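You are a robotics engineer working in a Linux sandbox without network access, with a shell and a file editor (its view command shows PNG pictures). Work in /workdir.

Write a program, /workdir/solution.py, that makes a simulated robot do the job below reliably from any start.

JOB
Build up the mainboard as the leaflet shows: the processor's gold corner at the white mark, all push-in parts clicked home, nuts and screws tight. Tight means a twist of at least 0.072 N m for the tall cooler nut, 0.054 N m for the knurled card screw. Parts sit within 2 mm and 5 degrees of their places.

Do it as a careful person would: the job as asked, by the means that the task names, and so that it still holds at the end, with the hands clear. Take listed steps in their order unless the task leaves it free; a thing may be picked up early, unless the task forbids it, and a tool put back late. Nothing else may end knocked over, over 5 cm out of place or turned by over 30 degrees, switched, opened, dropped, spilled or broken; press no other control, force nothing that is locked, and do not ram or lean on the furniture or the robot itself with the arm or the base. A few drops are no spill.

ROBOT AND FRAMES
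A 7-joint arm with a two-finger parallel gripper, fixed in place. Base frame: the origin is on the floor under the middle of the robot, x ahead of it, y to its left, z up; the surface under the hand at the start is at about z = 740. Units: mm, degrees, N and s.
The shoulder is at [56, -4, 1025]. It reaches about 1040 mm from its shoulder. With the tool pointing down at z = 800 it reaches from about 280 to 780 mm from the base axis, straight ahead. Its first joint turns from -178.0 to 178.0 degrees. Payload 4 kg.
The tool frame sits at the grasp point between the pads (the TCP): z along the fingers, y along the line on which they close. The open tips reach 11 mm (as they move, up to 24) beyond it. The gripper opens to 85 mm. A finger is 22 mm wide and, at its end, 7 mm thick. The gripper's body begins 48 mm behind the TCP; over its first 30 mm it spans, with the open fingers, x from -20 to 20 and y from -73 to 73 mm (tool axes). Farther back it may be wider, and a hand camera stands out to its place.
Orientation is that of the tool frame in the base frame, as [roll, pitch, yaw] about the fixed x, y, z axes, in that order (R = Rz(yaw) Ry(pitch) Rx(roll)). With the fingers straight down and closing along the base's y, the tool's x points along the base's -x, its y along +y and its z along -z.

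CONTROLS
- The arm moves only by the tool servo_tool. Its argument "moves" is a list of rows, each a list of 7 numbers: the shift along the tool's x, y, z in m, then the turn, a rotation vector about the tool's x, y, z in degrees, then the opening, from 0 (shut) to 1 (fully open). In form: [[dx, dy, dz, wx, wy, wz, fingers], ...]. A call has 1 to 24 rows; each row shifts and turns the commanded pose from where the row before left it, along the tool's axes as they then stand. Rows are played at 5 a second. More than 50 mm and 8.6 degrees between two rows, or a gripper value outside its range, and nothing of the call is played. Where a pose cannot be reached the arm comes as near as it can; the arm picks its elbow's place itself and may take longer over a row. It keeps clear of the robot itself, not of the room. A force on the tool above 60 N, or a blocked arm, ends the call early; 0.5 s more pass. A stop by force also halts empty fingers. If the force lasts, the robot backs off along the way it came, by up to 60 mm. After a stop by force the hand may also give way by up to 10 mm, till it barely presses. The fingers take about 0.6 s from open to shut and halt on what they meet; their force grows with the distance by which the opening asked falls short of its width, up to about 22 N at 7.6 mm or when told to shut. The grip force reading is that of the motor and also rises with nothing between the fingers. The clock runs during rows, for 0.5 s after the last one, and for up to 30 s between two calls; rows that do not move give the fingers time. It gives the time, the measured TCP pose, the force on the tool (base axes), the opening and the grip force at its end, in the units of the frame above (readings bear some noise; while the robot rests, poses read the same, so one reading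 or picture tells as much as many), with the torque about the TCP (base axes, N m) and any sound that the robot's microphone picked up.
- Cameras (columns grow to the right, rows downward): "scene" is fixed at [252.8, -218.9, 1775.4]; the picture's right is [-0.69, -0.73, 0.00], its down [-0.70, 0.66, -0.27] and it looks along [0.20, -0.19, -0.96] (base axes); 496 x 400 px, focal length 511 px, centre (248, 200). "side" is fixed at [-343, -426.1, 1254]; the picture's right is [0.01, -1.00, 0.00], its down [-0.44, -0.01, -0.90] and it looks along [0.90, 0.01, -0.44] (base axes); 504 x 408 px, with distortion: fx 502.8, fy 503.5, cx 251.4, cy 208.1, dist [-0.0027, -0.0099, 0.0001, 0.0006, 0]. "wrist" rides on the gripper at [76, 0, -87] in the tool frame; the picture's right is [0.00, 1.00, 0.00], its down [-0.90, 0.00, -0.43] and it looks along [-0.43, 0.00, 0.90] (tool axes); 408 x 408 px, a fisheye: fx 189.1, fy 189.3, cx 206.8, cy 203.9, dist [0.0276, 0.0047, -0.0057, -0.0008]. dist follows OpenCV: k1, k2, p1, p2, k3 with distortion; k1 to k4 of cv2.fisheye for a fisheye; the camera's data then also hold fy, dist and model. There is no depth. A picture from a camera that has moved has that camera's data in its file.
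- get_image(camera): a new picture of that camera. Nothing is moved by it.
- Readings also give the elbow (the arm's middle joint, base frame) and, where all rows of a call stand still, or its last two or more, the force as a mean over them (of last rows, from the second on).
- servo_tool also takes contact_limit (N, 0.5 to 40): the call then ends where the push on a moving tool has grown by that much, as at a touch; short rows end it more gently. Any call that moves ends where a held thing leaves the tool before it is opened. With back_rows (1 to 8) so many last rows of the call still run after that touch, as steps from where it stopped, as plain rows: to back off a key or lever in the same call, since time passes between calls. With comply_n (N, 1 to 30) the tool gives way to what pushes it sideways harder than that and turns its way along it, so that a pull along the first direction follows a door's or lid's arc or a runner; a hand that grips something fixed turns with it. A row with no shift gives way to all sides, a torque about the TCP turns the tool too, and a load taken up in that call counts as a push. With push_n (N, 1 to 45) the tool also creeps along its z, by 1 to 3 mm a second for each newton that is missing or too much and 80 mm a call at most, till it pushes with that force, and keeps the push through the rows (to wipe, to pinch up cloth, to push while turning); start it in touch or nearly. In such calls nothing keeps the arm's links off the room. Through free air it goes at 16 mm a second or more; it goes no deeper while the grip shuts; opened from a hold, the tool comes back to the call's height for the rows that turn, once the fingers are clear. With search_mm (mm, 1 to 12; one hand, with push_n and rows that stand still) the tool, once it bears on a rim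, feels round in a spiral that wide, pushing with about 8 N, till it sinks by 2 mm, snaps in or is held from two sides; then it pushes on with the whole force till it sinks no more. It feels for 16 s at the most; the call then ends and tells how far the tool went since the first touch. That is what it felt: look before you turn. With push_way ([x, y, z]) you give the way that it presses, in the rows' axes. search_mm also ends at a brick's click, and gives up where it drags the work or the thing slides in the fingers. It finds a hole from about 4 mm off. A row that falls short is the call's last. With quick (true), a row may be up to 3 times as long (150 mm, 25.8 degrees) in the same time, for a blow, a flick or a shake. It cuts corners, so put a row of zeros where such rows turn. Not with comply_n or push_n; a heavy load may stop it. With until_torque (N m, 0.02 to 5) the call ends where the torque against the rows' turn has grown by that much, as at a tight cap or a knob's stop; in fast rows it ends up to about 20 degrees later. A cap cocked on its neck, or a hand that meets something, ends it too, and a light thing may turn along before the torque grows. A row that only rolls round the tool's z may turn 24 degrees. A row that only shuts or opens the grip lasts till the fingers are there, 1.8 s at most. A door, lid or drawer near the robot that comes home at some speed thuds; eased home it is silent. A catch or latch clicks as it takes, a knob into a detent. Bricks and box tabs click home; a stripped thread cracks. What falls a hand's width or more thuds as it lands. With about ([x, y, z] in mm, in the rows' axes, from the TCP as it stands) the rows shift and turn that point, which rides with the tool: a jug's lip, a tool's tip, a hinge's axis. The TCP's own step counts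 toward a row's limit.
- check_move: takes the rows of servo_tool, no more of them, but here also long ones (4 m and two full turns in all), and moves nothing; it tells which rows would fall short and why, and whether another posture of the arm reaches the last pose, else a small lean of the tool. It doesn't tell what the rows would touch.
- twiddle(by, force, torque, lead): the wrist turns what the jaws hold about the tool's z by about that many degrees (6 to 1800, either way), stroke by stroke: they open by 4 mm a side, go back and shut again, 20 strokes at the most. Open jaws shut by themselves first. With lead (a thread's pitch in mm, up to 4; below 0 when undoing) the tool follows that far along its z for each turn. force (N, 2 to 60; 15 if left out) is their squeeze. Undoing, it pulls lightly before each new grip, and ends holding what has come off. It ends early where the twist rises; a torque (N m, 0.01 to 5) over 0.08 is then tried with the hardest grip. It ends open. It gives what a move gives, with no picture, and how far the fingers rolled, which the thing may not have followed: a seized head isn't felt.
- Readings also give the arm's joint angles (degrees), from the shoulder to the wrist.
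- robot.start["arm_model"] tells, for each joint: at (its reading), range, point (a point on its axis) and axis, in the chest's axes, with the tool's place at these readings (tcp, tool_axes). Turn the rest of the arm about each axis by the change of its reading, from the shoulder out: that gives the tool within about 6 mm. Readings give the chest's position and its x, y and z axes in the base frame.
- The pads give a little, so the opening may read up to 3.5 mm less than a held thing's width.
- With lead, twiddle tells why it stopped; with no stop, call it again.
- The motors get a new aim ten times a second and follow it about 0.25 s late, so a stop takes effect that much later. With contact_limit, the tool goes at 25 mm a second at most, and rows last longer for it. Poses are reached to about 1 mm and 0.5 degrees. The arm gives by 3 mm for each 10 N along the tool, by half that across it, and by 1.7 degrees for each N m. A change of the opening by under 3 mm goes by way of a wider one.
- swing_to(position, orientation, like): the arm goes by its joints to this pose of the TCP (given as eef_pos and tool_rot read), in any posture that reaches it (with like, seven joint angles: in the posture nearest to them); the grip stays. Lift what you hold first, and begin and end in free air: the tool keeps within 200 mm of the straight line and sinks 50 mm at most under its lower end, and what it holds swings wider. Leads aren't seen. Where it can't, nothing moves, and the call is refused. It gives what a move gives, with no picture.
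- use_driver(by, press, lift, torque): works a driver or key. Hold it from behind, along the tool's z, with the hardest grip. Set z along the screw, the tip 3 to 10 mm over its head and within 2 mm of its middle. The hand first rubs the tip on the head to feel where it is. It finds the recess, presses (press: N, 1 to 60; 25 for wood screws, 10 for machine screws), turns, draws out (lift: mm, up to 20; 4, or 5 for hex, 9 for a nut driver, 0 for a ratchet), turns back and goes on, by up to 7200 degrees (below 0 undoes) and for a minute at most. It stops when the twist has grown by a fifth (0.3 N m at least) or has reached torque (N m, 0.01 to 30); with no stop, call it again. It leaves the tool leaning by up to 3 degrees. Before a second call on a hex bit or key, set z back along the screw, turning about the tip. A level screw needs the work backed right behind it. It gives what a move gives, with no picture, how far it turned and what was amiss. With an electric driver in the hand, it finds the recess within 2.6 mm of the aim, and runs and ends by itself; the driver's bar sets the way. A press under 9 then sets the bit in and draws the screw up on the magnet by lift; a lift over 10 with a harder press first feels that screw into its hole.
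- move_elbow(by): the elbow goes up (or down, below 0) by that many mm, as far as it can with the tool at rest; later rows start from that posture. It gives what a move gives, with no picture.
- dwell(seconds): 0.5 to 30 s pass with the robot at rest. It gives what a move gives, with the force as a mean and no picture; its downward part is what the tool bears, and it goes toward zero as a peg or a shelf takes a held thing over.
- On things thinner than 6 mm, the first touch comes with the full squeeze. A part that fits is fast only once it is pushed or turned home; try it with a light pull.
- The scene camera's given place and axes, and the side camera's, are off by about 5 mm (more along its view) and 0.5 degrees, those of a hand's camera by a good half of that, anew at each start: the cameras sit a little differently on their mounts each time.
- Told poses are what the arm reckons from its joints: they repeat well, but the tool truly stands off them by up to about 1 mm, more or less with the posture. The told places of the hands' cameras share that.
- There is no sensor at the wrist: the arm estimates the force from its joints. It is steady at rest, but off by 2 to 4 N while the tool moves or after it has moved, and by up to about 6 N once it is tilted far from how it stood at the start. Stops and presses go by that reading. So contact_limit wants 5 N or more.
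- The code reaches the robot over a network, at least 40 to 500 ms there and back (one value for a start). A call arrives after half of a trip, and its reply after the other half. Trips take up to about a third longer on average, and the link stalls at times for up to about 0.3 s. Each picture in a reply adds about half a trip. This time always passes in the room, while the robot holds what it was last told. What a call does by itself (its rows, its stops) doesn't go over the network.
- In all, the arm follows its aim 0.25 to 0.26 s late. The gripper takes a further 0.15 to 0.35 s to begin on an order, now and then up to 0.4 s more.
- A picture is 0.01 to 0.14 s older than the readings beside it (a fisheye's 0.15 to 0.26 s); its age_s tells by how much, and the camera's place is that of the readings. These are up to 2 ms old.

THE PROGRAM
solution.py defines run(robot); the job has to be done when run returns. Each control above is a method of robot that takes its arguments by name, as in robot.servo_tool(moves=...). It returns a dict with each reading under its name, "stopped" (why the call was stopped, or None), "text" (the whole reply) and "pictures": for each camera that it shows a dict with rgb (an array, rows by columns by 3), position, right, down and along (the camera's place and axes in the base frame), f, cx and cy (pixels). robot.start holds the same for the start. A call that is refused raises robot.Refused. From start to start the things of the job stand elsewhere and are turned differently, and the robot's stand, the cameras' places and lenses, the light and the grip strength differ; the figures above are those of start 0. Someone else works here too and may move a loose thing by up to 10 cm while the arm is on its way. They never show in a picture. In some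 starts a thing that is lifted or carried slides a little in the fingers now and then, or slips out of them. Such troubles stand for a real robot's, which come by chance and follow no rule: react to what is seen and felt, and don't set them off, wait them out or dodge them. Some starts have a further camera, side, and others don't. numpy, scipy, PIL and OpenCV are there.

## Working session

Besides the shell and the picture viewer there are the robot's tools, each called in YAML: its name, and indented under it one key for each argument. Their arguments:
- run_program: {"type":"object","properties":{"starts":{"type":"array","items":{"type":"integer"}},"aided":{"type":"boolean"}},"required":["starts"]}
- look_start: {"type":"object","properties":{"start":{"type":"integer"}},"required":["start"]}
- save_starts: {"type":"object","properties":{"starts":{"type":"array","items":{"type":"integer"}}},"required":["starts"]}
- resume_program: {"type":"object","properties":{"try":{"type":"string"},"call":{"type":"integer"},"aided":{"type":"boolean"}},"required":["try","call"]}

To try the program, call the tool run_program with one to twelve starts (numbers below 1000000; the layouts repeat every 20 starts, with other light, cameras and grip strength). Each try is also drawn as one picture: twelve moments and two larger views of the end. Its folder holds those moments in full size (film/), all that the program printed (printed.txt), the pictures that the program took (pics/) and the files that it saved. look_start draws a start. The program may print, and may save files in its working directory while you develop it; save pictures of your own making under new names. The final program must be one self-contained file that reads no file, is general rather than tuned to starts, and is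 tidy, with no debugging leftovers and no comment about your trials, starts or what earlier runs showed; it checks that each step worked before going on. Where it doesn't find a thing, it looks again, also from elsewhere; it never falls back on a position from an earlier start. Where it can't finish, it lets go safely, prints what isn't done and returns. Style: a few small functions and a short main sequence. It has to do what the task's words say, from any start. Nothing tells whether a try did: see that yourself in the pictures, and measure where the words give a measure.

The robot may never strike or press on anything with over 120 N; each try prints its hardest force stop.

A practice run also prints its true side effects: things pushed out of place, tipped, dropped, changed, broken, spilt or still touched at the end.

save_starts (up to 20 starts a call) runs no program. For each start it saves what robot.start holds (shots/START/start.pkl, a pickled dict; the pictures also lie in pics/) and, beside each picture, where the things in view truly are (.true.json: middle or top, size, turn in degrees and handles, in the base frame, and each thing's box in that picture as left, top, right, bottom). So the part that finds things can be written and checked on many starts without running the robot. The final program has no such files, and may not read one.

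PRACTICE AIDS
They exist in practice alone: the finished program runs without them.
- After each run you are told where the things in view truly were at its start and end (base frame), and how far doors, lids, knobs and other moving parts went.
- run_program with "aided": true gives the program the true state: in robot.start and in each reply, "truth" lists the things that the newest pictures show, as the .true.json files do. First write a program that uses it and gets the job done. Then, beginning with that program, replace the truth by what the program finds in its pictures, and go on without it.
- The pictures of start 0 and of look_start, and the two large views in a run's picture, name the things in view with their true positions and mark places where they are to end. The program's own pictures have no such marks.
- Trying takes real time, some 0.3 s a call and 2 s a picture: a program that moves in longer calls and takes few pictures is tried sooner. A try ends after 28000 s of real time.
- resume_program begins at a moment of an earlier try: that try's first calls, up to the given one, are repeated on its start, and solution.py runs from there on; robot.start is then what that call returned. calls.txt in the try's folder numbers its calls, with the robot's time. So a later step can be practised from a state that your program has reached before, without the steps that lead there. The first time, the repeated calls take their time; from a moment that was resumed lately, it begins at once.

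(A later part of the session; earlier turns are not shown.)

```bash
cd /workdir; cat src/a_geometry.py src/b_shapes.py
```

```text
"""Builds up the mainboard in the leaflet's order.

Every thing is described by a few boxes and rods. These shapes are found in the hand camera's pictures by colour,
fitted to the edges there, and used again to choose grasps that touch nothing else. Lengths are in mm, angles in
degrees, and a pose is a 4 x 4 matrix in the base frame.
"""
import itertools
from dataclasses import dataclass, field
from functools import lru_cache

import cv2
import numpy as np
from scipy.optimize import linear_sum_assignment
from scipy.spatial.transform import Rotation

X, Y, Z = np.eye(3)
inv, norm = np.linalg.inv, np.linalg.norm
rng = np.random.default_rng(1)


class Trouble(Exception):
    """A step did not work out."""


# ---------------------------------------------------------------- geometry

def pose(at=(0, 0, 0), turn=(0, 0, 0)):
    """A pose from a place and a rotation vector."""
    result = np.eye(4)
    result[:3, :3] = cv2.Rodrigues(np.radians(np.asarray(turn, float)))[0]
    result[:3, 3] = at
    return result


def spin(axis, angle):
    return pose(turn=np.asarray(axis) * angle)


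def turn_of(frame):
    return Rotation.from_matrix(frame[:3, :3]).as_rotvec(degrees=True)


def yaw_of(frame):
    return np.degrees(np.arctan2(frame[1, 0], frame[0, 0]))


def carry(frame, points):
    return np.asarray(points) @ frame[:3, :3].T + frame[:3, 3]


def nudged(frame, shift, turn):
    """The pose shifted, and turned about its own origin, in base axes."""
    result = pose(turn=turn) @ frame
    result[:3, 3] = frame[:3, 3] + shift
    return result


def between(start, end, count):
    """Poses along the straight way from one to the other."""
    turn = turn_of(end @ inv(start))
    return [nudged(start, (end - start)[:3, 3] * share, turn * share) for share in np.linspace(0, 1, count)]


def unit(vectors):
    return vectors / (norm(vectors, axis=-1, keepdims=True) + 1e-12)


def box(paint, x0, x1, y0, y1, z0, z1):
    return paint, False, (min(x0, x1), min(y0, y1), z0), (max(x0, x1), max(y0, y1), z1)


def slab(paint, x, y, length, width, z0, z1):
    return box(paint, x - length / 2, x + length / 2, y - width / 2, y + width / 2, z0, z1)


def rod(paint, x, y, diameter, z0, z1):
    return paint, True, *slab(paint, x, y, diameter, diameter, z0, z1)[2:]


class Shape:
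    """Boxes and upright rods, each with its paint."""

    def __init__(self, *solids, step=1.5):
        paints, rods, low, high = zip(*solids)
        self.paint = np.array([list(PAINTS).index(name) for name in paints])
        self.rod, self.low, self.high, self.step = np.array(rods), np.array(low, float), np.array(high, float), step
        self.middle, self.half = (self.low + self.high) / 2, (self.high - self.low) / 2
        self.centre = (self.low.min(0) + self.high.max(0)) / 2
        self.radius = norm(self.high.max(0) - self.centre)
        angles = np.linspace(0, 2 * np.pi, 12, endpoint=False)
        ring = [(np.cos(a), np.sin(a), z) for a in angles for z in (-1, 1)]
        cube = list(itertools.product((-1, 1), repeat=3))
        self.corners = [m + h * (ring if r else cube) for m, h, r in zip(self.middle, self.half, self.rod)]
        self.hull = np.vstack(self.corners)
        self.marks = self.centre + self.radius / 2 * np.vstack([Z, -Z] if self.rod.all() else [X, Y, Z, -Z])

    def depth(self, points):
        """How deep each point lies in each solid; below zero it is outside."""
        offset = points[:, None] - self.middle
        gap = self.half - abs(offset)
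        radial = self.half[:, 0] - np.hypot(offset[..., 0], offset[..., 1])
        return np.minimum(gap[..., 2], np.where(self.rod, radial, gap[..., :2].min(-1)))

    def cast(self, eye, rays):
        """For each ray from the eye, the distance to the first solid and that solid's number."""
        rays = np.where(abs(rays) < 1e-7, 1e-7, rays).astype(np.float32)
        near, far = [], []
        for k in range(3):
            a, b = (np.outer(1 / rays[:, k], (side[:, k] - eye[k]).astype(np.float32)) for side in (self.low, self.high))
            near.append(np.minimum(a, b))
            far.append(np.maximum(a, b))
        enter, leave = np.maximum(near[0], near[1]), np.minimum(far[0], far[1])
        if self.rod.any():
            offset, flat = self.middle[self.rod, :2] - eye[:2], (rays[:, :2] ** 2).sum(1)[:, None]
            along = rays[:, :2] @ offset.T / flat
            chord = along ** 2 - ((offset ** 2).sum(1) - self.half[self.rod, 0] ** 2) / flat
            chord = np.sign(chord) * np.sqrt(abs(chord))
            enter[:, self.rod], leave[:, self.rod] = along - chord, along + chord
        enter, leave = np.maximum(enter, near[2]), np.minimum(leave, far[2])
        enter[(enter > leave) | (enter < 0)] = np.inf
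        return enter.min(1), enter.argmin(1)

    def spaced(self, half):
        count = max(1, round(2 * half / self.step))
        return ((np.arange(count) + 0.5) / count * 2 - 1) * half

    @lru_cache
    def rims(self):
        """Rows of point, tangent and solid's number along all edges that are not buried."""
        rows = []
        for n, (middle, half) in enumerate(zip(self.middle, self.half)):
            if self.rod[n]:
                for a, z in itertools.product(self.spaced(np.pi * half[0]) / half[0], (-1, 1)):
                    rows.append([*(middle + half * (np.cos(a), np.sin(a), z)), -np.sin(a), np.cos(a), 0, n])
                continue
            for k, a, b in itertools.product(range(3), (-1, 1), (-1, 1)):
                corner, tangent = middle + half * np.roll((0, a, b), k), np.eye(3)[k]
                rows += [[*(corner + s * tangent), *tangent, n] for s in self.spaced(half[k]) if half[k] > 0.7]
        rows = np.array(rows)
        return rows[self.depth(rows[:, :3]).max(1) < 0.01]

    def edges(self, eye):
        """The rims, and the rods' outlines as seen from the eye."""
        rows = [self.rims()]
        for n in np.flatnonzero(self.rod & (self.half[:, 2] > 0.7)):
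            offset, radius = eye - self.middle[n], self.half[n, 0]
            opening = np.arccos(min(1, radius / (norm(offset[:2]) + 1e-9)))
            for a in np.arctan2(offset[1], offset[0]) + np.array([-opening, opening]):
                rows.append([[*(self.middle[n] + (radius * np.cos(a), radius * np.sin(a), z)), *Z, n]
                             for z in self.spaced(self.half[n, 2])])
        return np.vstack(rows)

    @lru_cache
    def skin(self):
        """Points spread evenly over the open surface, their normals, their paints and the surface's area."""
        faces = self.half.prod(1, keepdims=True) / self.half * 8
        face = rng.choice(faces.size, 3000, p=faces.ravel() / faces.sum())
        solid, axis = face // 3, np.eye(3)[face % 3]
        normal = axis * rng.choice((-1, 1), (len(face), 1))
        spot = rng.uniform(-1, 1, normal.shape) * (1 - axis) + normal
        mantle = self.rod[solid] & (axis[:, 2] == 0)
        spot[mantle, :2] = normal[mantle, :2] = unit(spot[mantle, :2])
        points = self.middle[solid] + spot * self.half[solid]
        bare = self.depth(points + 0.02 * normal).max(1) < 0
        bare &= ~self.rod[solid] | (norm(spot[:, :2], axis=1) < 1.001)
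        return points[bare], normal[bare], self.paint[solid][bare], faces.sum() * bare.mean()


@dataclass(eq=False)
class Thing:
    """A shape somewhere; its pose is None while its place is not known.

    The state of a part is 'home' (untouched on the tray or rack), 'loose' or 'seated'."""
    name: str
    shape: Shape
    pose: np.ndarray = None
    kind: object = None
    state: str = ''

    def centre(self):
        return carry(self.pose, self.shape.centre)

    def at(self, frame):
        return Thing(self.name, self.shape, frame, self.kind)


class Obstacles:
    """The solids of some things, rods taken for boxes."""

    def __init__(self, things):
        self.middle = np.vstack([carry(thing.pose, thing.shape.middle) for thing in things])
        self.half = np.vstack([thing.shape.half for thing in things])
        self.owner = np.repeat(things, [len(thing.shape.half) for thing in things])
        self.axes = np.vstack([np.tile(thing.pose[:3, :3].T, (len(thing.shape.half), 1, 1)) for thing in things])

    def gaps(self, thing, way=np.zeros(3), enough=25.0):
        """How far a thing stays from each solid while it moves along `way`; below zero they overlap."""
        turn, sweep, half = self.axes @ thing.pose[:3, :3], self.axes @ way / 2, thing.shape.half
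        offset = self.axes @ (carry(thing.pose, thing.shape.middle) + way / 2 - self.middle[:, None]).transpose(0, 2, 1)
        apart = (abs(offset) - (self.half + abs(sweep))[..., None] - abs(turn) @ half.T).max(1)
        n, m = np.nonzero(apart < enough)
        sides = np.concatenate([turn.transpose(0, 2, 1), sweep[:, None]], 1)[n]
        crossed = [np.cross(sides, axis) for axis in np.eye(3)] + [np.cross(sides[:, :3], sides[:, 3:])]
        axes = unit(np.concatenate([sides, *crossed], 1))
        spans = abs(axes) @ self.half[n, :, None] + abs(axes @ turn[n]) @ half[m, :, None] + abs(axes @ sweep[n, :, None])
        beyond = np.where(norm(axes, axis=2) > 0.99, (abs(axes @ offset[n, :, m, None]) - spans)[..., 0], -np.inf)
        apart[n, m] = np.maximum(apart[n, m], beyond.max(1))
        return np.minimum(apart.min(1), enough)

    def room(self, thing, way=np.zeros(3), enough=25.0):
        return self.gaps(thing, way, enough).min()


def cast(things, eye, rays):
    """For each ray the distance to what it meets first, and that solid's paint (-1 for nothing)."""
    distance, paint = np.full(len(rays), np.inf), np.full(len(rays), -1)
    for thing in things:
        offset = thing.centre() - eye
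        near = np.flatnonzero(offset @ offset - np.maximum(rays @ offset, 0) ** 2 < thing.shape.radius ** 2)
        if len(near):
            reach, solid = thing.shape.cast(carry(inv(thing.pose), eye), rays[near] @ thing.pose[:3, :3])
            first = reach < distance[near]
            distance[near[first]], paint[near[first]] = reach[first], thing.shape.paint[solid[first]]
    return distance, paint


# ---------------------------------------------------------------- what the things look like

# Each paint under white light: in shadow, as it mostly looks, at its brightest, and its scatter.
PAINTS = {
    'any': ((0, 0, 0), (110, 105, 95), (330, 330, 330), 30),
    'print': ((0, 0, 0), (110, 108, 108), (300, 300, 300), 6),
    'wood': ((90, 71, 50), (140, 113, 81), (190, 156, 114), 4),
    'white': ((60, 58, 52), (180, 180, 177), (270, 270, 270), 4),
    'metal': ((55, 55, 53), (170, 172, 178), (290, 290, 295), 5),
    'chrome': ((25, 28, 22), (85, 72, 55), (170, 170, 175), 11),
    'fins': ((35, 28, 22), (96, 95, 95), (200, 208, 220), 5),
    'black': ((0, 0, 0), (37, 36, 36), (85, 85, 88), 4),
    'gloss': ((8, 5, 2), (48, 42, 37), (100, 97, 95), 6),
    'board': ((8, 16, 11), (53, 80, 63), (85, 120, 97), 5),
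    'green': ((18, 40, 24), (49, 98, 66), (82, 140, 102), 5),
    'blue': ((4, 12, 35), (42, 62, 112), (95, 125, 195), 7),
    'red': ((60, 10, 8), (140, 51, 50), (190, 90, 88), 6),
    'gold': ((80, 60, 15), (172, 137, 55), (245, 250, 185), 11),
    'brass': ((45, 22, 0), (98, 71, 24), (200, 168, 95), 7),
    'cream': ((45, 43, 32), (118, 114, 96), (195, 195, 180), 6),
}
PCB = 10.6
SOCKET, STUDS, SCREW_HOLES = (52, 28), ((-4, 28), (108, 28)), ((-115.5, 138), (-54.7, 138))


def corners(paint, x, y, length, width, arms, wall, z0, z1):
    """Four angle pieces round a seat."""
    solids = []
    for a, b in itertools.product((-1, 1), repeat=2):
        u, v = x + a * length / 2, y + b * width / 2
        solids += [box(paint, u, u + a * wall, v + b * wall, v - b * arms[1], z0, z1),
                   box(paint, u, u - a * arms[0], v, v + b * wall, z0, z1)]
    return solids


def slot(paint, x, y, length, width, gap, z0, z1):
    """Two walls with a gap that runs along the longer side."""
    if length > width:
        return [box(paint, x - length / 2, x + length / 2, y + s * gap / 2, y + s * width / 2, z0, z1) for s in (-1, 1)]
    return [box(paint, x + s * gap / 2, x + s * length / 2, y - width / 2, y + width / 2, z0, z1) for s in (-1, 1)]


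FLOOR = Shape(slab('print', 0, 0, 6000, 6000, -10, 0), step=1000)
LEAFLET = Shape(box('print', -210, 210, 0, 2, 0, 300), box('print', -214, 214, 2, 130, -4, 300), step=6)
BOARD = Shape(
    slab('board', 0, 0, 244, 244, 9, PCB), slab('print', 0, 0, 234, 234, 3, 9),
    box('metal', -137.2, 137.2, -133.5, 149.2, 0, 3),
    box('print', -133, -126, 131, 145, 3, 77), box('print', -41, -34, 131, 145, 3, 77),
    box('metal', -133, -34, 129.5, 147, 77, 83.5), *[rod('black', x, y, 4, 83.5, 83.6) for x, y in SCREW_HOLES],
    box('print', -5.5, 8, 104, 123.5, PCB, 37), box('blue', 14.5, 44, 104, 123.5, PCB, 22.5),
    box('print', 51, 65, 104, 123.5, PCB, 24.5), box('print', 70.5, 92.5, 104, 123.5, PCB, 38.5),
    box('print', 100, 114, 104, 123.5, PCB, 44),
    slab('black', -108.6, 67.5, 7.5, 26, PCB, 21.6), slab('black', -47.8, 37.5, 7.5, 90, PCB, 21.6),
    slab('white', -88.4, 37.4, 8.5, 85, PCB, 21.6), slab('white', -68.1, 37.4, 8.5, 85, PCB, 21.6),
    slab('black', -92, -21, 16, 14, PCB, 12), slab('black', -76, -62, 26.5, 26.5, PCB, 12.6),
    *corners('white', -76, -62, 35.6, 35.6, (7, 7), 2.6, PCB, 17),
    slab('black', *SOCKET, 38, 38, PCB, 15), slab('gold', *SOCKET, 32.5, 32.5, 15, 15.2),
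    *corners('black', *SOCKET, 38.2, 38.2, (8, 8), 3, PCB, 18),
    box('print', 19.5, 36, -5, 11.5, PCB, PCB + 0.05),
    slab('black', 52, 80, 68, 12, PCB, 12.6), *corners('white', 52, 80, 70.6, 14.6, (11, 7.3), 2.6, PCB, 16),
    *[rod('gold', x, y, 9.4, PCB, 22) for x, y in STUDS], *[rod('metal', x, y, 4, 22, 34) for x, y in STUDS],
    *[slab('black', 45, y, 140, 7.4, PCB, 17) for y in (-32, -52, -72)],
    *[slab('blue', 45, y, 128, 7.4, PCB, 18.5) for y in (-42, -62, -82)],
    *[slab('white', x, y, 6, 7.4, PCB, 25) for y in (-42, -62, -82) for x in (-22, 112)],
    rod('black', -98, -104, 15, PCB, 15), rod('metal', -98, -104, 6, 15, 15.2),
    slab('black', -109.5, -104, 2.5, 16, PCB, 18), slab('black', -86.5, -104, 2.5, 16, PCB, 18),
    rod('white', -48, -104, 17.7, PCB, 17.5), slab('cream', 66, -111, 52, 9, PCB, 25),
    slab('red', -8, -112, 14, 5, PCB, 18), slab('red', 12, -112, 14, 5, PCB, 18),
    *[rod('any', x, y, 6, PCB, 17.7) for x, y in [(16 + 13 * n, 64) for n in range(7)] + [
        (-14, 70), (-14, 58), (-20, -8), (-30, -20), (112, -6), (-114, -34), (-114, -46)]],
    step=3)
TRAY = Shape(slab('white', 0, 0, 160, 135, 0, 13.5), slab('white', 45, 37.5, 26, 26, 13.5, 21), rod('white', -35, 45, 12, 13.5, 21),
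             *[rod('black', x, 3.5, 4, 13.5, 13.6) for x in (-55, -10)],
             *[rod('black', x, -40.5, 10.5, 13.5, 13.6) for x in (-55, -10)], step=3)
RACK = Shape(slab('white', 0, 0, 160, 96, 0, 8),
             *[slab('white', x, y, 29, 10, 8, 15) for x in (-55, 55) for y in (-32, 0, 32)], step=3)
POSTS = ((-20, 59.7), (-20, -13), (30, 59.7), (30, -73))
STAND = Shape(slab('white', 0, 0, 104, 184, 0, 8), *[slab('white', x, y, 12.2, 8, 8, 20) for x, y in POSTS],
              *[slab('white', x + s * 3.6, y, 5, 8, 20, 31.5) for x, y in POSTS for s in (-1, 1)], step=2)

PROCESSOR = Shape(slab('green', 0, 0, 37.5, 37.5, 0, 1.6), slab('metal', 0, 0, 30, 30, 1.6, 4.8),
                  slab('gold', -11.7, -11.7, 5.5, 5.5, 4.8, 4.9))
CELL = Shape(rod('metal', 0, 0, 20, 0, 3.2), step=1)
BEEPER = Shape(rod('gloss', 0, 0, 12, 0, 14.5), rod('metal', 0, 0, 2.5, 14.5, 14.7), step=1)
REGULATOR_SINK = Shape(slab('blue', 0, 0, 70, 14, 0, 22))
CHIPSET_SINK = Shape(slab('brass', 0, 0, 35, 35, 0, 16.5))
MEMORY = Shape(slab('green', 0, 0, 133, 1.4, 3, 30), slab('gold', 0, 0, 133, 1.4, 0, 3),
               *[slab('black', x, 0, 11, 3.6, 11, 24) for x in np.linspace(-54.6, 54.6, 8)],
               box('white', 22, 58, -2, -1.8, 13, 23))
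PROCESSOR_SINK = Shape(slab('fins', 0, 0, 76, 52, 0, 30), slab('metal', 0, 0, 132, 15.4, 3, 4.8),
                       *[rod('black', x, 0, 5, 4.8, 4.9) for x in (-56, 56)],
                       *corners('black', 0, 0, 50.8, 50.8, (9, 9), 2.1, 30, 34))
NUT = Shape(rod('metal', 0, 0, 15.7, 37.8, 37.9), rod('chrome', 0, 0, 15.7, 26, 37.8), rod('chrome', 0, 0, 10, 0, 26), step=1)
FAN = Shape(slab('black', 0, 0, 49.4, 49.4, 0, 14), rod('white', 0, 0, 15.2, 14, 14.1),
            *[rod('metal', x, y, 6, 14, 15) for x in (-20, 20) for y in (-20, 20)])
SCREW = Shape(rod('gloss', 0, 0, 12.8, 10, 22), rod('gloss', 0, 0, 8.3, 7, 10), rod('gloss', 0, 0, 3.3, 0, 7), step=1)
BRACKET = (box('chrome', 0, 1, -3, 15, 9.5, 73.5), box('metal', 1, 19.3, -3, 15, 72.5, 73.5),
           rod('wood', 11, 6, 5.8, 73.5, 73.55))
NETWORK_CARD = Shape(box('green', -87.5, 0, -0.8, 0.8, 10, 64.5), box('gold', -69, -49, -0.8, 0.8, 0, 5.2),
                     box('green', -69, -49, -0.8, 0.8, 5.2, 10), *BRACKET, box('metal', -20, 0, 0.8, 13, 29.3, 45.4),
                     box('black', -44, -34, 0.8, 6.5, 28, 47.5), box('black', -66, -50, 0.8, 2, 28, 44.7), step=2)
GRAPHICS_CARD = Shape(box('red', -147.5, 0, -0.8, 0.8, 10, 64.5), box('gold', -131.5, -46.5, -0.8, 0.8, 0, 5.2),
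                      box('red', -131.5, -46.5, -0.8, 0.8, 5.2, 10), *BRACKET,
                      box('black', -147.3, -81.7, 0.8, 12, 14, 63), box('blue', -14, 0, 0.8, 11.5, 24.7, 54), step=2)


PADS = Shape(*[box('black', -10.8, 10.8, s * 42.6, s * 49.7, -26.4, 10.8) for s in (-1, 1)], step=1)


def tip(width):
    """How far the finger tips reach beyond the TCP at an opening."""
    return np.sqrt(57.5 ** 2 - (width / 2 - 5.7) ** 2) - 33


@lru_cache
def hand(width):
    """The gripper at an opening, with its camera and the wrist."""
    end, half = tip(width), width / 2
    solids = [box('black', -38, 38, -42, 42, -138, -78), box('black', -20, 20, -42, 42, -78, -64),
              box('black', 55, 100, -22, 22, -135, -88),
              box('white', -48, 100, -48, 48, -185, -135), box('white', -52, 52, -52, 52, -350, -185)]
    for s in (-1, 1):
        solids += [box('black', -11, 11, s * half, s * (half + 7.5), end - 37.5, end),
                   box('black', -8, 8, s * (half + 7.5), s * (half + 14), end - 38, end - 9),
                   box('black', -14, 14, s * (half + 1), s * (half + 32), end - 58, end - 38),
                   box('black', -20, 20, s * (half / 2 + 2), s * (half + 14), -64, end - 52),
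                   box('black', -14, 14, s * half, s * (63 + half / 4), -96, end - 58)]
    return Shape(*solids)
```

```bash
cd /workdir; cat src/b_with_kinds.py src/c_vision.py
```

```text
# ---------------------------------------------------------------- how the things are held, and where they go

@dataclass(eq=False)
class Grasp:
    """The tool's pose in the part's frame, the width between the pads, and how much less it is liked than the best."""
    tool: np.ndarray
    width: float
    cost: float


def pinches(top, width, bites, yaws=(0,), tilts=(0, 12, 24, 36, 48), side=(0, 0, 0), cost=0, shifts=(0,), centring=1):
    """Grasps whose pads reach `bites` deep past the point `top` or beside it, from above or from a side."""
    grasps = []
    for yaw, tilt, camera, bite, shift in itertools.product(yaws, {*tilts, *np.negative(tilts)}, (0, 180), bites, shifts):
        angle = np.radians(tilt)
        tips = pose((centring * 11 * np.cos(angle) * np.clip(tilt / 45, -1, 1), 0, bite - 11 * abs(np.sin(angle))), tilt * Y)
        tool = pose(top, side) @ spin(Z, yaw) @ pose(shift * X, 180 * Y) @ tips @ pose(-tip(width) * Z, camera * Z)
        grasps.append(Grasp(tool, width, cost + abs(tilt) / 20 + bites.index(bite) * 0.7 + abs(shift) / 12))
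    return grasps


def across(x, y0, y1, z0, z1, bites, cost=0, shifts=(0,), rolls=(0,)):
    """Grasps of a lying card by two edges or by something on it, from either face and also aslant."""
    grasps = []
    for (y, side), roll in itertools.product(((y1, -90), (y0, 90)), {*rolls, *np.negative(rolls)}):
        span, rise = (z1 - z0) * np.cos(np.radians(roll)), (z1 - z0) * abs(np.sin(np.radians(roll)))
        top = carry(pose((x, y, (z0 + z1) / 2), (side + roll) * X), -rise / 2 * Z)
        grasps += pinches(top, span, bites, (0,), (0, 20, 40, 60), (side + roll) * X, cost + abs(roll) / 3, shifts)
    return grasps


def lying(z, width):
    """Grasps of a lying rod that move it as it lies."""
    return pinches((0, width / 2, z), width, (width - 1.5, width - 3.5), (90,), (0, 15, 30), ON_FACE, 1)


def any_side(shape):
    """Grasps of a block whichever side is up; those over an edge serve to tip it onto the next side."""
    grasps = []
    for turn in CUBE_TURNS:
        frame, (length, width, height) = pose(shape.middle[0]) @ turn, abs(turn[:3, :3].T @ shape.half[0]) * 2
        bite = min(min(length, height) * 1.41 - 12.5, 14)
        if width < 78 and bite > 0:
            grasps.append(Grasp(frame @ pose((length / 2, 0, height / 2), 225 * Y) @ pose((bite - tip(width)) * Z), width, 4))
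        if width < 78 and turn[2, 2] < 0.5:
            grasps += [Grasp(frame @ grasp.tool, width, grasp.cost + 3)
                       for grasp in pinches((0, 0, height / 2), width, (np.clip(height - 4, 3, 12),), tilts=(0, 20))]
    return grasps


@dataclass
class Kind:
    """What is known about one kind of thing.

    seats: its places on the board, as x, y, z, yaw. repeat: the turn after which it looks the same. depth: how far it
    goes into its seat. stances: how it may lie, the usual way first. homes: its places on the tray or rack.
    drop: how far over its seat it is let go. click: the push that takes it home. twist: the torque that makes it tight."""
    name: str
    shape: Shape
    grasps: list = ()
    seats: list = ()
    repeat: float = 360
    depth: float = 0
    stances: tuple = ((0, 0, 0),)
    homes: tuple = ('', ())
    drop: float = 0
    click: float = 0
    twist: float = 0


CUBE_TURNS = [pose(turn=turn) for turn in Rotation.create_group('O').as_rotvec(degrees=True)]
ROUND, QUARTERS = tuple(np.arange(0, 180, 22.5)), (0, 90)
UPRIGHT, ON_BACK, ON_FACE, ON_HEAD, ON_END = (0, 0, 0), (90, 0, 0), (-90, 0, 0), (180, 0, 0), (0, -90, 0)
SLANTS, STEEP = (0, 12, 24), (0, 15, 30, 45, 60)
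BRACKET_GRASPS = across(6, -3, 15, 9.5, 73.5, (14, 8), 4) + pinches((10, 6, 73.5), 18, (6,), cost=8)
FURNITURE = [Kind('tray', TRAY), Kind('stand', STAND), Kind('rack', RACK, repeat=180)]
PARTS = [
    Kind('processor', PROCESSOR,
         pinches((0, 0, 4.8), 30, (2.8,), QUARTERS, (0,)) + pinches((0, 0, 1.6), 37.5, (1.3,), QUARTERS, (0,), cost=3),
         [(*SOCKET, 16.2, 0)], 360, 2, homes=('tray', [(45, 37.5, 21)]), drop=0.6),
    Kind('beeper', BEEPER,
         pinches((0, 0, 14.5), 12, (7, 5), ROUND) + pinches((0, 0, 14.5), 12, (14,), (90,), (45,), centring=-0.28) + lying(7, 12),
         [(-48, -104, 12.6, 0)], 22.5, 5, (UPRIGHT, ON_BACK), click=10),
    Kind('coin cell', CELL, pinches((0, 0, 3.2), 20, (3.8, 2.7), ROUND, (0,)),
         [(-98, -104, 15.2, 0)], 22.5, 3, homes=('tray', [(-35, 45, 21)]), click=10),
    Kind('regulator sink', REGULATOR_SINK, pinches((0, 0, 22), 14, (13, 9), shifts=(0, -18, 18)) + any_side(REGULATOR_SINK),
         [(52, 80, 12.8, 0)], 180, 3.5, click=12),
    Kind('chipset sink', CHIPSET_SINK,
         pinches((0, 0, 16.5), 35, (11, 7), QUARTERS, (0, 12, 24, 36, 48, 60), shifts=(0, -12, 12)) + any_side(CHIPSET_SINK),
         [(-76, -62, 13.2, 0)], 180, 4, (UPRIGHT, ON_BACK, ON_END), click=12),
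    Kind('memory card', MEMORY, pinches((0, 0, 30), 3.6, (14, 11), shifts=(0, -31, 31)) + across(0, -0.7, 0.7, 0, 30, (2.2,), 3),
         [(45, y, 12, 0) for y in (-42, -62, -82)], 360, 13, (ON_BACK, ON_FACE, UPRIGHT),
         ('rack', [(0, y, 8) for y in (-32, 0, 32)]), click=24),
    Kind('processor sink', PROCESSOR_SINK, pinches((0, 0, 30), 52, (18, 12)) + any_side(PROCESSOR_SINK),
         [(*SOCKET, 21.2, 0)], 180, 10, (UPRIGHT, ON_BACK, ON_FACE)),
    Kind('nut', NUT,
         pinches((0, 0, 37.9), 15.7, (8.5, 6), ROUND) + pinches((0, 0, 37.9), 15.7, (18,), (90,), (45,), centring=-0.1) + lying(31, 15.7)
         + pinches((0, 0, 0), 10, (10,), ROUND, (0, 45), ON_HEAD, 1),
         [(x, y, 26, 0) for x, y in STUDS], 22.5, 8, (UPRIGHT, ON_BACK), ('tray', [(x, -40.5, 4) for x in (-55, -10)]), twist=0.072),
    Kind('fan', FAN, pinches((0, 0, 14), 49.4, (9, 6), QUARTERS) + any_side(FAN),
         [(*SOCKET, 51.2, 0)], 90, 4, (UPRIGHT, ON_BACK, ON_FACE, ON_END, (0, 90, 0)), click=12),
    Kind('network card', NETWORK_CARD,
         pinches((-55, 0, 64.5), 1.6, (12, 8), tilts=STEEP, shifts=(0, -20, 15, 30)) + BRACKET_GRASPS
         + pinches((-87.5, 0, 45), 1.6, (12,), side=ON_END, cost=4) + across(-34, -0.8, 0.8, 10, 64.5, (6, 2.8), 0, (0, 20, -48), SLANTS)
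         + across(-59, -0.8, 0.8, 0, 64.5, (6, 3), 1, rolls=SLANTS) + across(-13, 0.8, 13, 29.3, 45.4, (10,), 1),
         [(-108.6, 126.5, 11.5, 90)], 360, 10, ((90, -2.3, 0), (-88.6, -16, 0), UPRIGHT), click=24),
    Kind('graphics card', GRAPHICS_CARD,
         pinches((-68, 0, 64.5), 1.6, (12, 8), tilts=STEEP, shifts=(0, 23, 43)) + BRACKET_GRASPS
         + pinches((-95, 5.6, 63), 12.8, (14, 8), tilts=STEEP, cost=0.5, shifts=(0, -20, -40))
         + across(-75, -0.8, 0.8, 0, 64.5, (6, 3), 0, (0, 18, -22, -45), SLANTS)
         + across(-33, -0.8, 0.8, 10, 64.5, (6, 3), 3, (0, 18, -110), SLANTS) + across(-95, 0.8, 12, 14, 63, (9,), 0, (0, -20, -40)),
         [(-47.8, 126.5, 11.5, 90)], 360, 10, ((90, -1.3, 0), (-90, -1.8, 0), UPRIGHT), click=24),
    Kind('screw', SCREW,
         pinches((0, 0, 22), 12.8, (10, 7), ROUND) + pinches((0, 0, 22), 12.8, (17.5,), (90,), (45,), centring=-0.24) + lying(16, 12.8)
         + pinches((0, 0, 10), 12.8, (11,), ROUND, (45,), ON_HEAD, centring=0.3) + pinches((0, 0, 10), 12.8, (9,), ROUND, (0,), ON_HEAD),
         [(x, y, 78, 0) for x, y in SCREW_HOLES], 22.5, 7, (UPRIGHT, ON_BACK, ON_HEAD),
         ('tray', [(x, 3.5, 6.5) for x in (-55, -10)]), twist=0.054)]
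PART = {kind.name: kind for kind in PARTS}


# ---------------------------------------------------------------- pictures

@lru_cache
def paint_odds():
    """For each colour code and paint, the log odds that this paint shows that colour, against just anything."""
    colours, table = np.indices((64, 64, 64), np.float32).reshape(3, -1).T * 4 + 2, []
    for dark, usual, bright, scatter in PAINTS.values():
        offset, density = colours - np.float32(usual), 0
        for way in np.float32([dark, bright]) - np.float32(usual):
            along = np.maximum(offset @ way / (way @ way), 0)
            aside = ((offset - along[:, None] * way) ** 2).sum(1) / scatter ** 2
            density = np.maximum(density, 1 / (1 + 1.5 * along ** 2) ** 3 / (1 + aside / 4) ** 3 * (along > 0))
        table.append((density + 1e-12) / density.sum())
    table[0] = (2 * table[0] + table[1] + np.mean(table, axis=0)) / 4
    table[1] = np.max(table[3:], axis=0)
    return np.log(0.1 + 0.9 * np.array(table).T / table[0][:, None]).astype(np.float32)


def colour_code(colours):
    return (colours.clip(0, 255).astype(np.int32) // 4) @ np.int32([4096, 64, 1])


def sample(image, pixels):
    pixels = pixels.astype(np.float32)
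    return cv2.remap(image, pixels[..., 0], pixels[..., 1], cv2.INTER_CUBIC, borderMode=cv2.BORDER_REPLICATE)


class Lens:
    """The hand camera's fisheye lens, and the part of its picture that the gripper's body leaves free."""

    def __init__(self, picture):
        self.dist, self.size = picture['dist'], picture['rgb'].shape[1]
        self.focal, self.middle = np.float32([picture['f'], picture['fy']]), np.float32([picture['cx'], picture['cy']])
        pixels = np.indices(picture['rgb'].shape[:2])[::-1].reshape(2, -1).T
        self.free = self.shows(pixels)
        flat = (pixels[self.free] - self.middle) / self.focal
        angle = norm(flat, axis=1) / self.bend(norm(flat, axis=1) / self.bend(norm(flat, axis=1)))
        self.rays = np.c_[unit(flat) * np.sin(angle)[:, None], np.cos(angle)]

    def bend(self, angle):
        k, square = self.dist, np.minimum(angle * angle, 1.7)
        return 1 + square * (k[0] + square * (k[1] + square * (k[2] + square * k[3])))

    def pixels(self, local):
        across = np.sqrt(local[..., 0] ** 2 + local[..., 1] ** 2) + 1e-6
        angle = np.arctan2(across, local[..., 2])
        return local[..., :2] * (angle * self.bend(angle) / across)[..., None] * self.focal + self.middle

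    def shows(self, pixels):
        inside = ((pixels > 3) & (pixels < (self.size - 4, 0.76 * self.size))).all(-1)
        return inside & (norm(pixels - self.middle, axis=-1) < 0.5 * self.size)

    def index(self, pixels):
        pixels = (pixels + 0.5).astype(np.int32).clip(0, self.size - 1)
        return pixels[..., 1] * self.size + pixels[..., 0]


class View:
    """A picture of the hand camera, with the camera's pose and the hand as it then stood."""

    def __init__(self, picture, hand, lens, mount, gain):
        self.rgb, self.hand, self.lens, self.told = picture['rgb'], hand, lens, pose(picture['position'])
        left, _, right = np.linalg.svd(np.array([picture['right'], picture['down'], picture['along']]).T)
        self.told[:3, :3] = left @ right
        self.correct(mount, gain)

    def correct(self, mount, gain):
        """Applies what is known about the camera's true place and about the light."""
        self.pose = self.told @ mount
        self.eye, self.layers, self.image = self.pose[:3, 3], {}, self.rgb * np.float32(gain)
        self.image[self.rgb.min(2) > 235] = 240
        self.code = colour_code(self.image).ravel()

    def project(self, points):
        return self.lens.pixels((points - self.eye) @ self.pose[:3, :3])

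    def layer(self, thing):
        """The pixels that a thing covers, with their distances and paints."""
        key = thing.shape, thing.pose.tobytes()
        if key not in self.layers:
            distance, paint = cast([thing], self.eye, self.lens.rays @ self.pose[:3, :3].T)
            met = paint >= 0
            self.layers[key] = np.flatnonzero(self.lens.free)[met], np.float32(distance[met]), np.int8(paint[met])
        return self.layers[key]

    def render(self, things):
        """For each pixel the distance and the paint that these things would give."""
        depth, paint = self.lens.free * np.float32(1e4), np.zeros(len(self.code), int)
        depth[self.layer(self.hand)[0]] = 0
        for thing in things:
            where, distance, paints = self.layer(thing)
            first = distance < depth[where]
            depth[where[first]], paint[where[first]] = distance[first], paints[first]
        return depth, paint

    def evidence(self, paints, things):
        """For each pixel the distance to these things, and how much better each paint would account for its colour.

        Blurred rims count neither way."""
        depth, paint = self.render(things)
        square, near = paint.reshape(self.rgb.shape[:2]).astype(np.uint8), np.ones((3, 3), np.uint8)
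        rim = (cv2.dilate(square, near) != cv2.erode(square, near)).ravel()
        odds = paint_odds()[self.code[:, None], paints] - paint_odds()[self.code, paint][:, None]
        odds[rim] = np.minimum(odds[rim], 0) + 0.2 * np.maximum(odds[rim], 0)
        beside = cv2.dilate(odds.reshape(*square.shape, -1), near).reshape(odds.shape)
        return depth, np.maximum(odds, np.clip(beside - 2, -1.5, 0))


def white_balance(views, things):
    """The gains that give the table its usual colour."""
    wood = np.vstack([view.rgb.reshape(-1, 3)[view.render(things)[1] == list(PAINTS).index('wood')] for view in views])
    return PAINTS['wood'][1] / np.median(wood, axis=0)


# ---------------------------------------------------------------- finding shapes by colour

class Finder:
    """Rates poses of a shape by how much better the views are explained with it than without."""

    def __init__(self, shape, views, others):
        self.shape, self.paints = shape, np.unique(shape.paint)
        self.views = [(view, *view.evidence(self.paints, others)) for view in views]

    def rate(self, poses, count=600):
        """For each pose the gain in log odds times the area that shows it, and the area that it covers."""
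        points, normals, paints, area = self.shape.skin()
        points, normals, paints = np.float32(points[:count]), np.float32(normals[:count]), self.paints.searchsorted(paints[:count])
        gain, cover, sight = np.zeros(len(poses)), np.zeros(len(poses)), np.full(len(poses), 400.0 ** -2)
        for view, depth, odds in self.views:
            local = np.float32(inv(view.pose) @ poses)
            centres = local[:, :3, :3] @ self.shape.centre + local[:, :3, 3]
            near = view.lens.shows(view.lens.pixels(centres)) | (norm(centres, axis=1) < 3 * self.shape.radius)
            turns, shifts = local[near, :3, :3], local[near, None, :3, 3]
            spots = points @ turns.transpose(0, 2, 1) + shifts
            facing = -(shifts @ turns)[:, 0] @ normals.T - (points * normals).sum(1)
            distance, where = np.sqrt(np.einsum('ijk,ijk->ij', spots, spots)), view.lens.index(view.lens.pixels(spots))
            weight = np.maximum(facing, 0) / distance ** 3 * (distance < depth[where] + 4) * area / len(points)
            gain[near] += (weight * odds[where, paints]).sum(1)
            cover[near] += weight.sum(1)
            sight[near] += (depth[where] > 0).mean(1) / (centres[near] ** 2).sum(1)
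        return gain / sight, cover / sight

    def guesses(self, spots, stances, rise=0, count=4000):
        """Poses in any of the stances and any yaw, mostly at spots where the shape's first paint is unexplained."""
        votes, seen = np.zeros(len(spots)), np.zeros(len(spots))
        for view, depth, odds in self.views:
            where = view.lens.index(view.project(spots))
            shown = norm(spots - view.eye, axis=1) < depth[where] + 10
            votes += shown * odds[where, self.paints.searchsorted(self.shape.paint[0])]
            seen += shown
        chance = np.maximum(votes / (seen + 0.5), 0) ** 3 + 1e-6
        poses = np.array(stances)[rng.integers(len(stances), size=count)]
        poses[:, :3, :3] = Rotation.from_euler('z', rng.uniform(0, 2 * np.pi, (count, 1))).as_matrix() @ poses[:, :3, :3]
        anchors = self.shape.middle[0] + self.shape.half[0] * rng.uniform(-0.8, 0.8, (count, 3))
        places = spots[rng.choice(len(spots), count, p=chance / chance.sum())] - np.einsum('nij,nj->ni', poses[:, :3, :3], anchors)
        poses[:, :2, 3] = places[:, :2]
        poses[:, 2, 3] += (places - poses[:, :3, 3])[:, 2].clip(0, rise)
        return poses

    def distinct(self, poses, gains, count, apart):
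        """The best poses, leaving out those whose marks lie close to a better one's."""
        marks = (poses[:, :3, :3] @ apart.T + poses[:, :3, 3:]).reshape(len(poses), -1)
        left, kept = np.argsort(-gains), []
        while len(left) and len(kept) < count:
            kept.append(left[0])
            left = left[abs(marks[left] - marks[left[0]]).max(1) > 3 + self.shape.radius / 6]
        return poses[kept]

    def climb(self, poses, freedom, rounds=10, keep=4):
        """Keeps the best of many poses and improves each by ever smaller random moves; the best come first."""
        shape = self.shape
        poses = self.distinct(poses, self.rate(poses, 100)[0], 48, shape.marks)
        for n, scale in enumerate(np.geomspace(1, 0.1, rounds)):
            moves = rng.normal(size=(len(poses), 24, 6)) * freedom * scale * (rng.random((len(poses), 24, 6)) < 0.6)
            moves[:, 0] = 0
            tried, centres = np.repeat(poses[:, None], 24, 1), (poses[:, :3, :3] @ shape.centre + poses[:, :3, 3])[:, None]
            turns = Rotation.from_rotvec(moves[..., 3:].reshape(-1, 3), degrees=True).as_matrix().reshape(-1, 24, 3, 3)
            tried[..., :3, :3] = turns @ tried[..., :3, :3]
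            tried[..., :3, 3] = centres + moves[..., :3] - tried[..., :3, :3] @ shape.centre
            gains = self.rate(tried.reshape(-1, 4, 4), 150 + 60 * n)[0].reshape(-1, 24)
            best = tried[np.arange(len(poses)), gains.argmax(1)]
            poses = self.distinct(best, gains.max(1), max(keep, int(0.7 * len(poses))), shape.marks)
        return poses[:keep]


# ---------------------------------------------------------------- fitting shapes to edges

@dataclass
class Edges:
    """Points on a thing's edges in one view, with the edges that the picture shows across each of them."""
    points: np.ndarray
    solid: np.ndarray
    slope: np.ndarray
    offsets: np.ndarray
    strength: np.ndarray

    def match(self, moved, blur):
        """What is left to the likeliest edge after a move in pixels, and how much that counts."""
        left = self.offsets - moved[:, None]
        weight = self.strength / (1 + (left / blur) ** 2) ** 2
        best = np.arange(len(left)), weight.argmax(1)
        return left[best], weight[best]

    def slopes(self, about):
        """Pixels across the edge for each mm of shift and each degree of turn about a point."""
        return np.c_[self.slope, np.radians(np.cross(self.points - about, self.slope))]


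def find_edges(view, thing, others, reach):
    """Searches the picture across the thing's visible edges, up to `reach` pixels either way."""
    rows = thing.shape.edges(carry(inv(thing.pose), view.eye))
    points, solid = carry(thing.pose, rows[:, :3]), rows[:, 6].astype(int)
    rays, scene = unit(points - view.eye), [thing, *others]
    sideways, distance = np.cross(rays, rows[:, 3:6] @ thing.pose[:3, :3].T), norm(points - view.eye, axis=1)
    seen = view.lens.shows(view.project(points)) & (norm(sideways, axis=1) > 0.25)
    seen[seen] = cast(scene, view.eye, rays[seen])[0] > distance[seen] - 0.4
    points, solid, rays, sideways, distance = (a[seen] for a in (points, solid, rays, unit(sideways), distance))
    (near, before), (far, after) = (cast(scene, view.eye, unit(rays + s * sideways / view.lens.focal[0])) for s in (-0.8, 0.8))
    seen = (before != after) | (abs(np.minimum(near, 1e4) - np.minimum(far, 1e4)) > 0.04 * distance)
    points, solid, rays, sideways, paints = (a[seen] for a in (points, solid, rays, sideways, np.c_[before, after].clip(0)))
    pixels = view.project(points)
    motion = np.stack([view.project(points + 0.01 * axis) - pixels for axis in np.eye(3)], 2) / 0.01
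    along = unit(np.einsum('nij,nj->ni', motion, np.cross(sideways, rays)))
    across = along[:, ::-1] * (1, -1)
    across *= np.sign(np.einsum('ni,nij,nj->n', across, motion, sideways))[:, None]
    steps = np.arange(-reach - 1.5, reach + 1.6, 0.5)
    lines = pixels[:, None] + steps[:, None] * across[:, None]
    colours = np.zeros((*lines.shape[:2], 3), np.float32)
    if len(lines):
        colours = sum(sample(view.image, lines + s * along[:, None]) for s in (-1, 0, 1)) / 3
    rise = norm(colours[:, 3:-1] - colours[:, 1:-3], axis=2)
    left, top, right = rise[:, :-2], rise[:, 1:-1], rise[:, 2:]
    offsets = steps[3:-3] + 0.25 * (left - right) / np.minimum(left - 2 * top + right, -1e-6)
    fits = [0.3 + 0.7 / (1 + 0.6 * np.exp(-paint_odds()[colour_code(side), paint[:, None]]))
            for side, paint in zip((colours[:, :-6], colours[:, 6:]), paints.T)]
    strength = ((top >= left) & (top > right)) * top ** 2 / (top ** 2 + 10 ** 2) * fits[0] * fits[1]
    return Edges(points, solid, np.einsum('ni,nij->nj', across, motion), offsets, strength)


def solve(edges, slopes, stiffness, drift, reach):
    """The change of some unknowns that best brings the edges onto those of the picture, against a spring."""
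    change, every = np.zeros(len(drift)), np.vstack(slopes)
    for blur in np.geomspace(max(reach * 0.7, 0.7), 0.7, 10):
        left, weight = (np.concatenate(a) for a in zip(*(e.match(s @ change, blur) for e, s in zip(edges, slopes))))
        weighted = every.T * weight / blur ** 2
        change += np.linalg.solve(weighted @ every + stiffness, weighted @ left - stiffness @ (drift + change))
    return change, weight


def fit(thing, views, others, slack, reaches=(5, 2.5, 1.5), axes=np.eye(3)):
    """Moves the thing onto its edges in the views and tells how well they agree, from 0 to 1.

    `slack` is how far it is expected to be off: along and about the given axes."""
    both = np.kron(np.eye(2), axes)
    stiffness, drift = both @ np.diag(1 / np.square(slack)) @ both.T, np.zeros(6)
    for reach in reaches:
        edges, centre = [find_edges(view, thing, [*others, view.hand], reach) for view in views], thing.centre()
        if sum(len(e.points) for e in edges) < 10:
            return 0.0
        change, weight = solve(edges, [e.slopes(centre) for e in edges], stiffness, drift, reach)
        thing.pose = pose(centre + change[:3], change[3:]) @ pose(-centre) @ thing.pose
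        drift += change
    return weight.mean()
```

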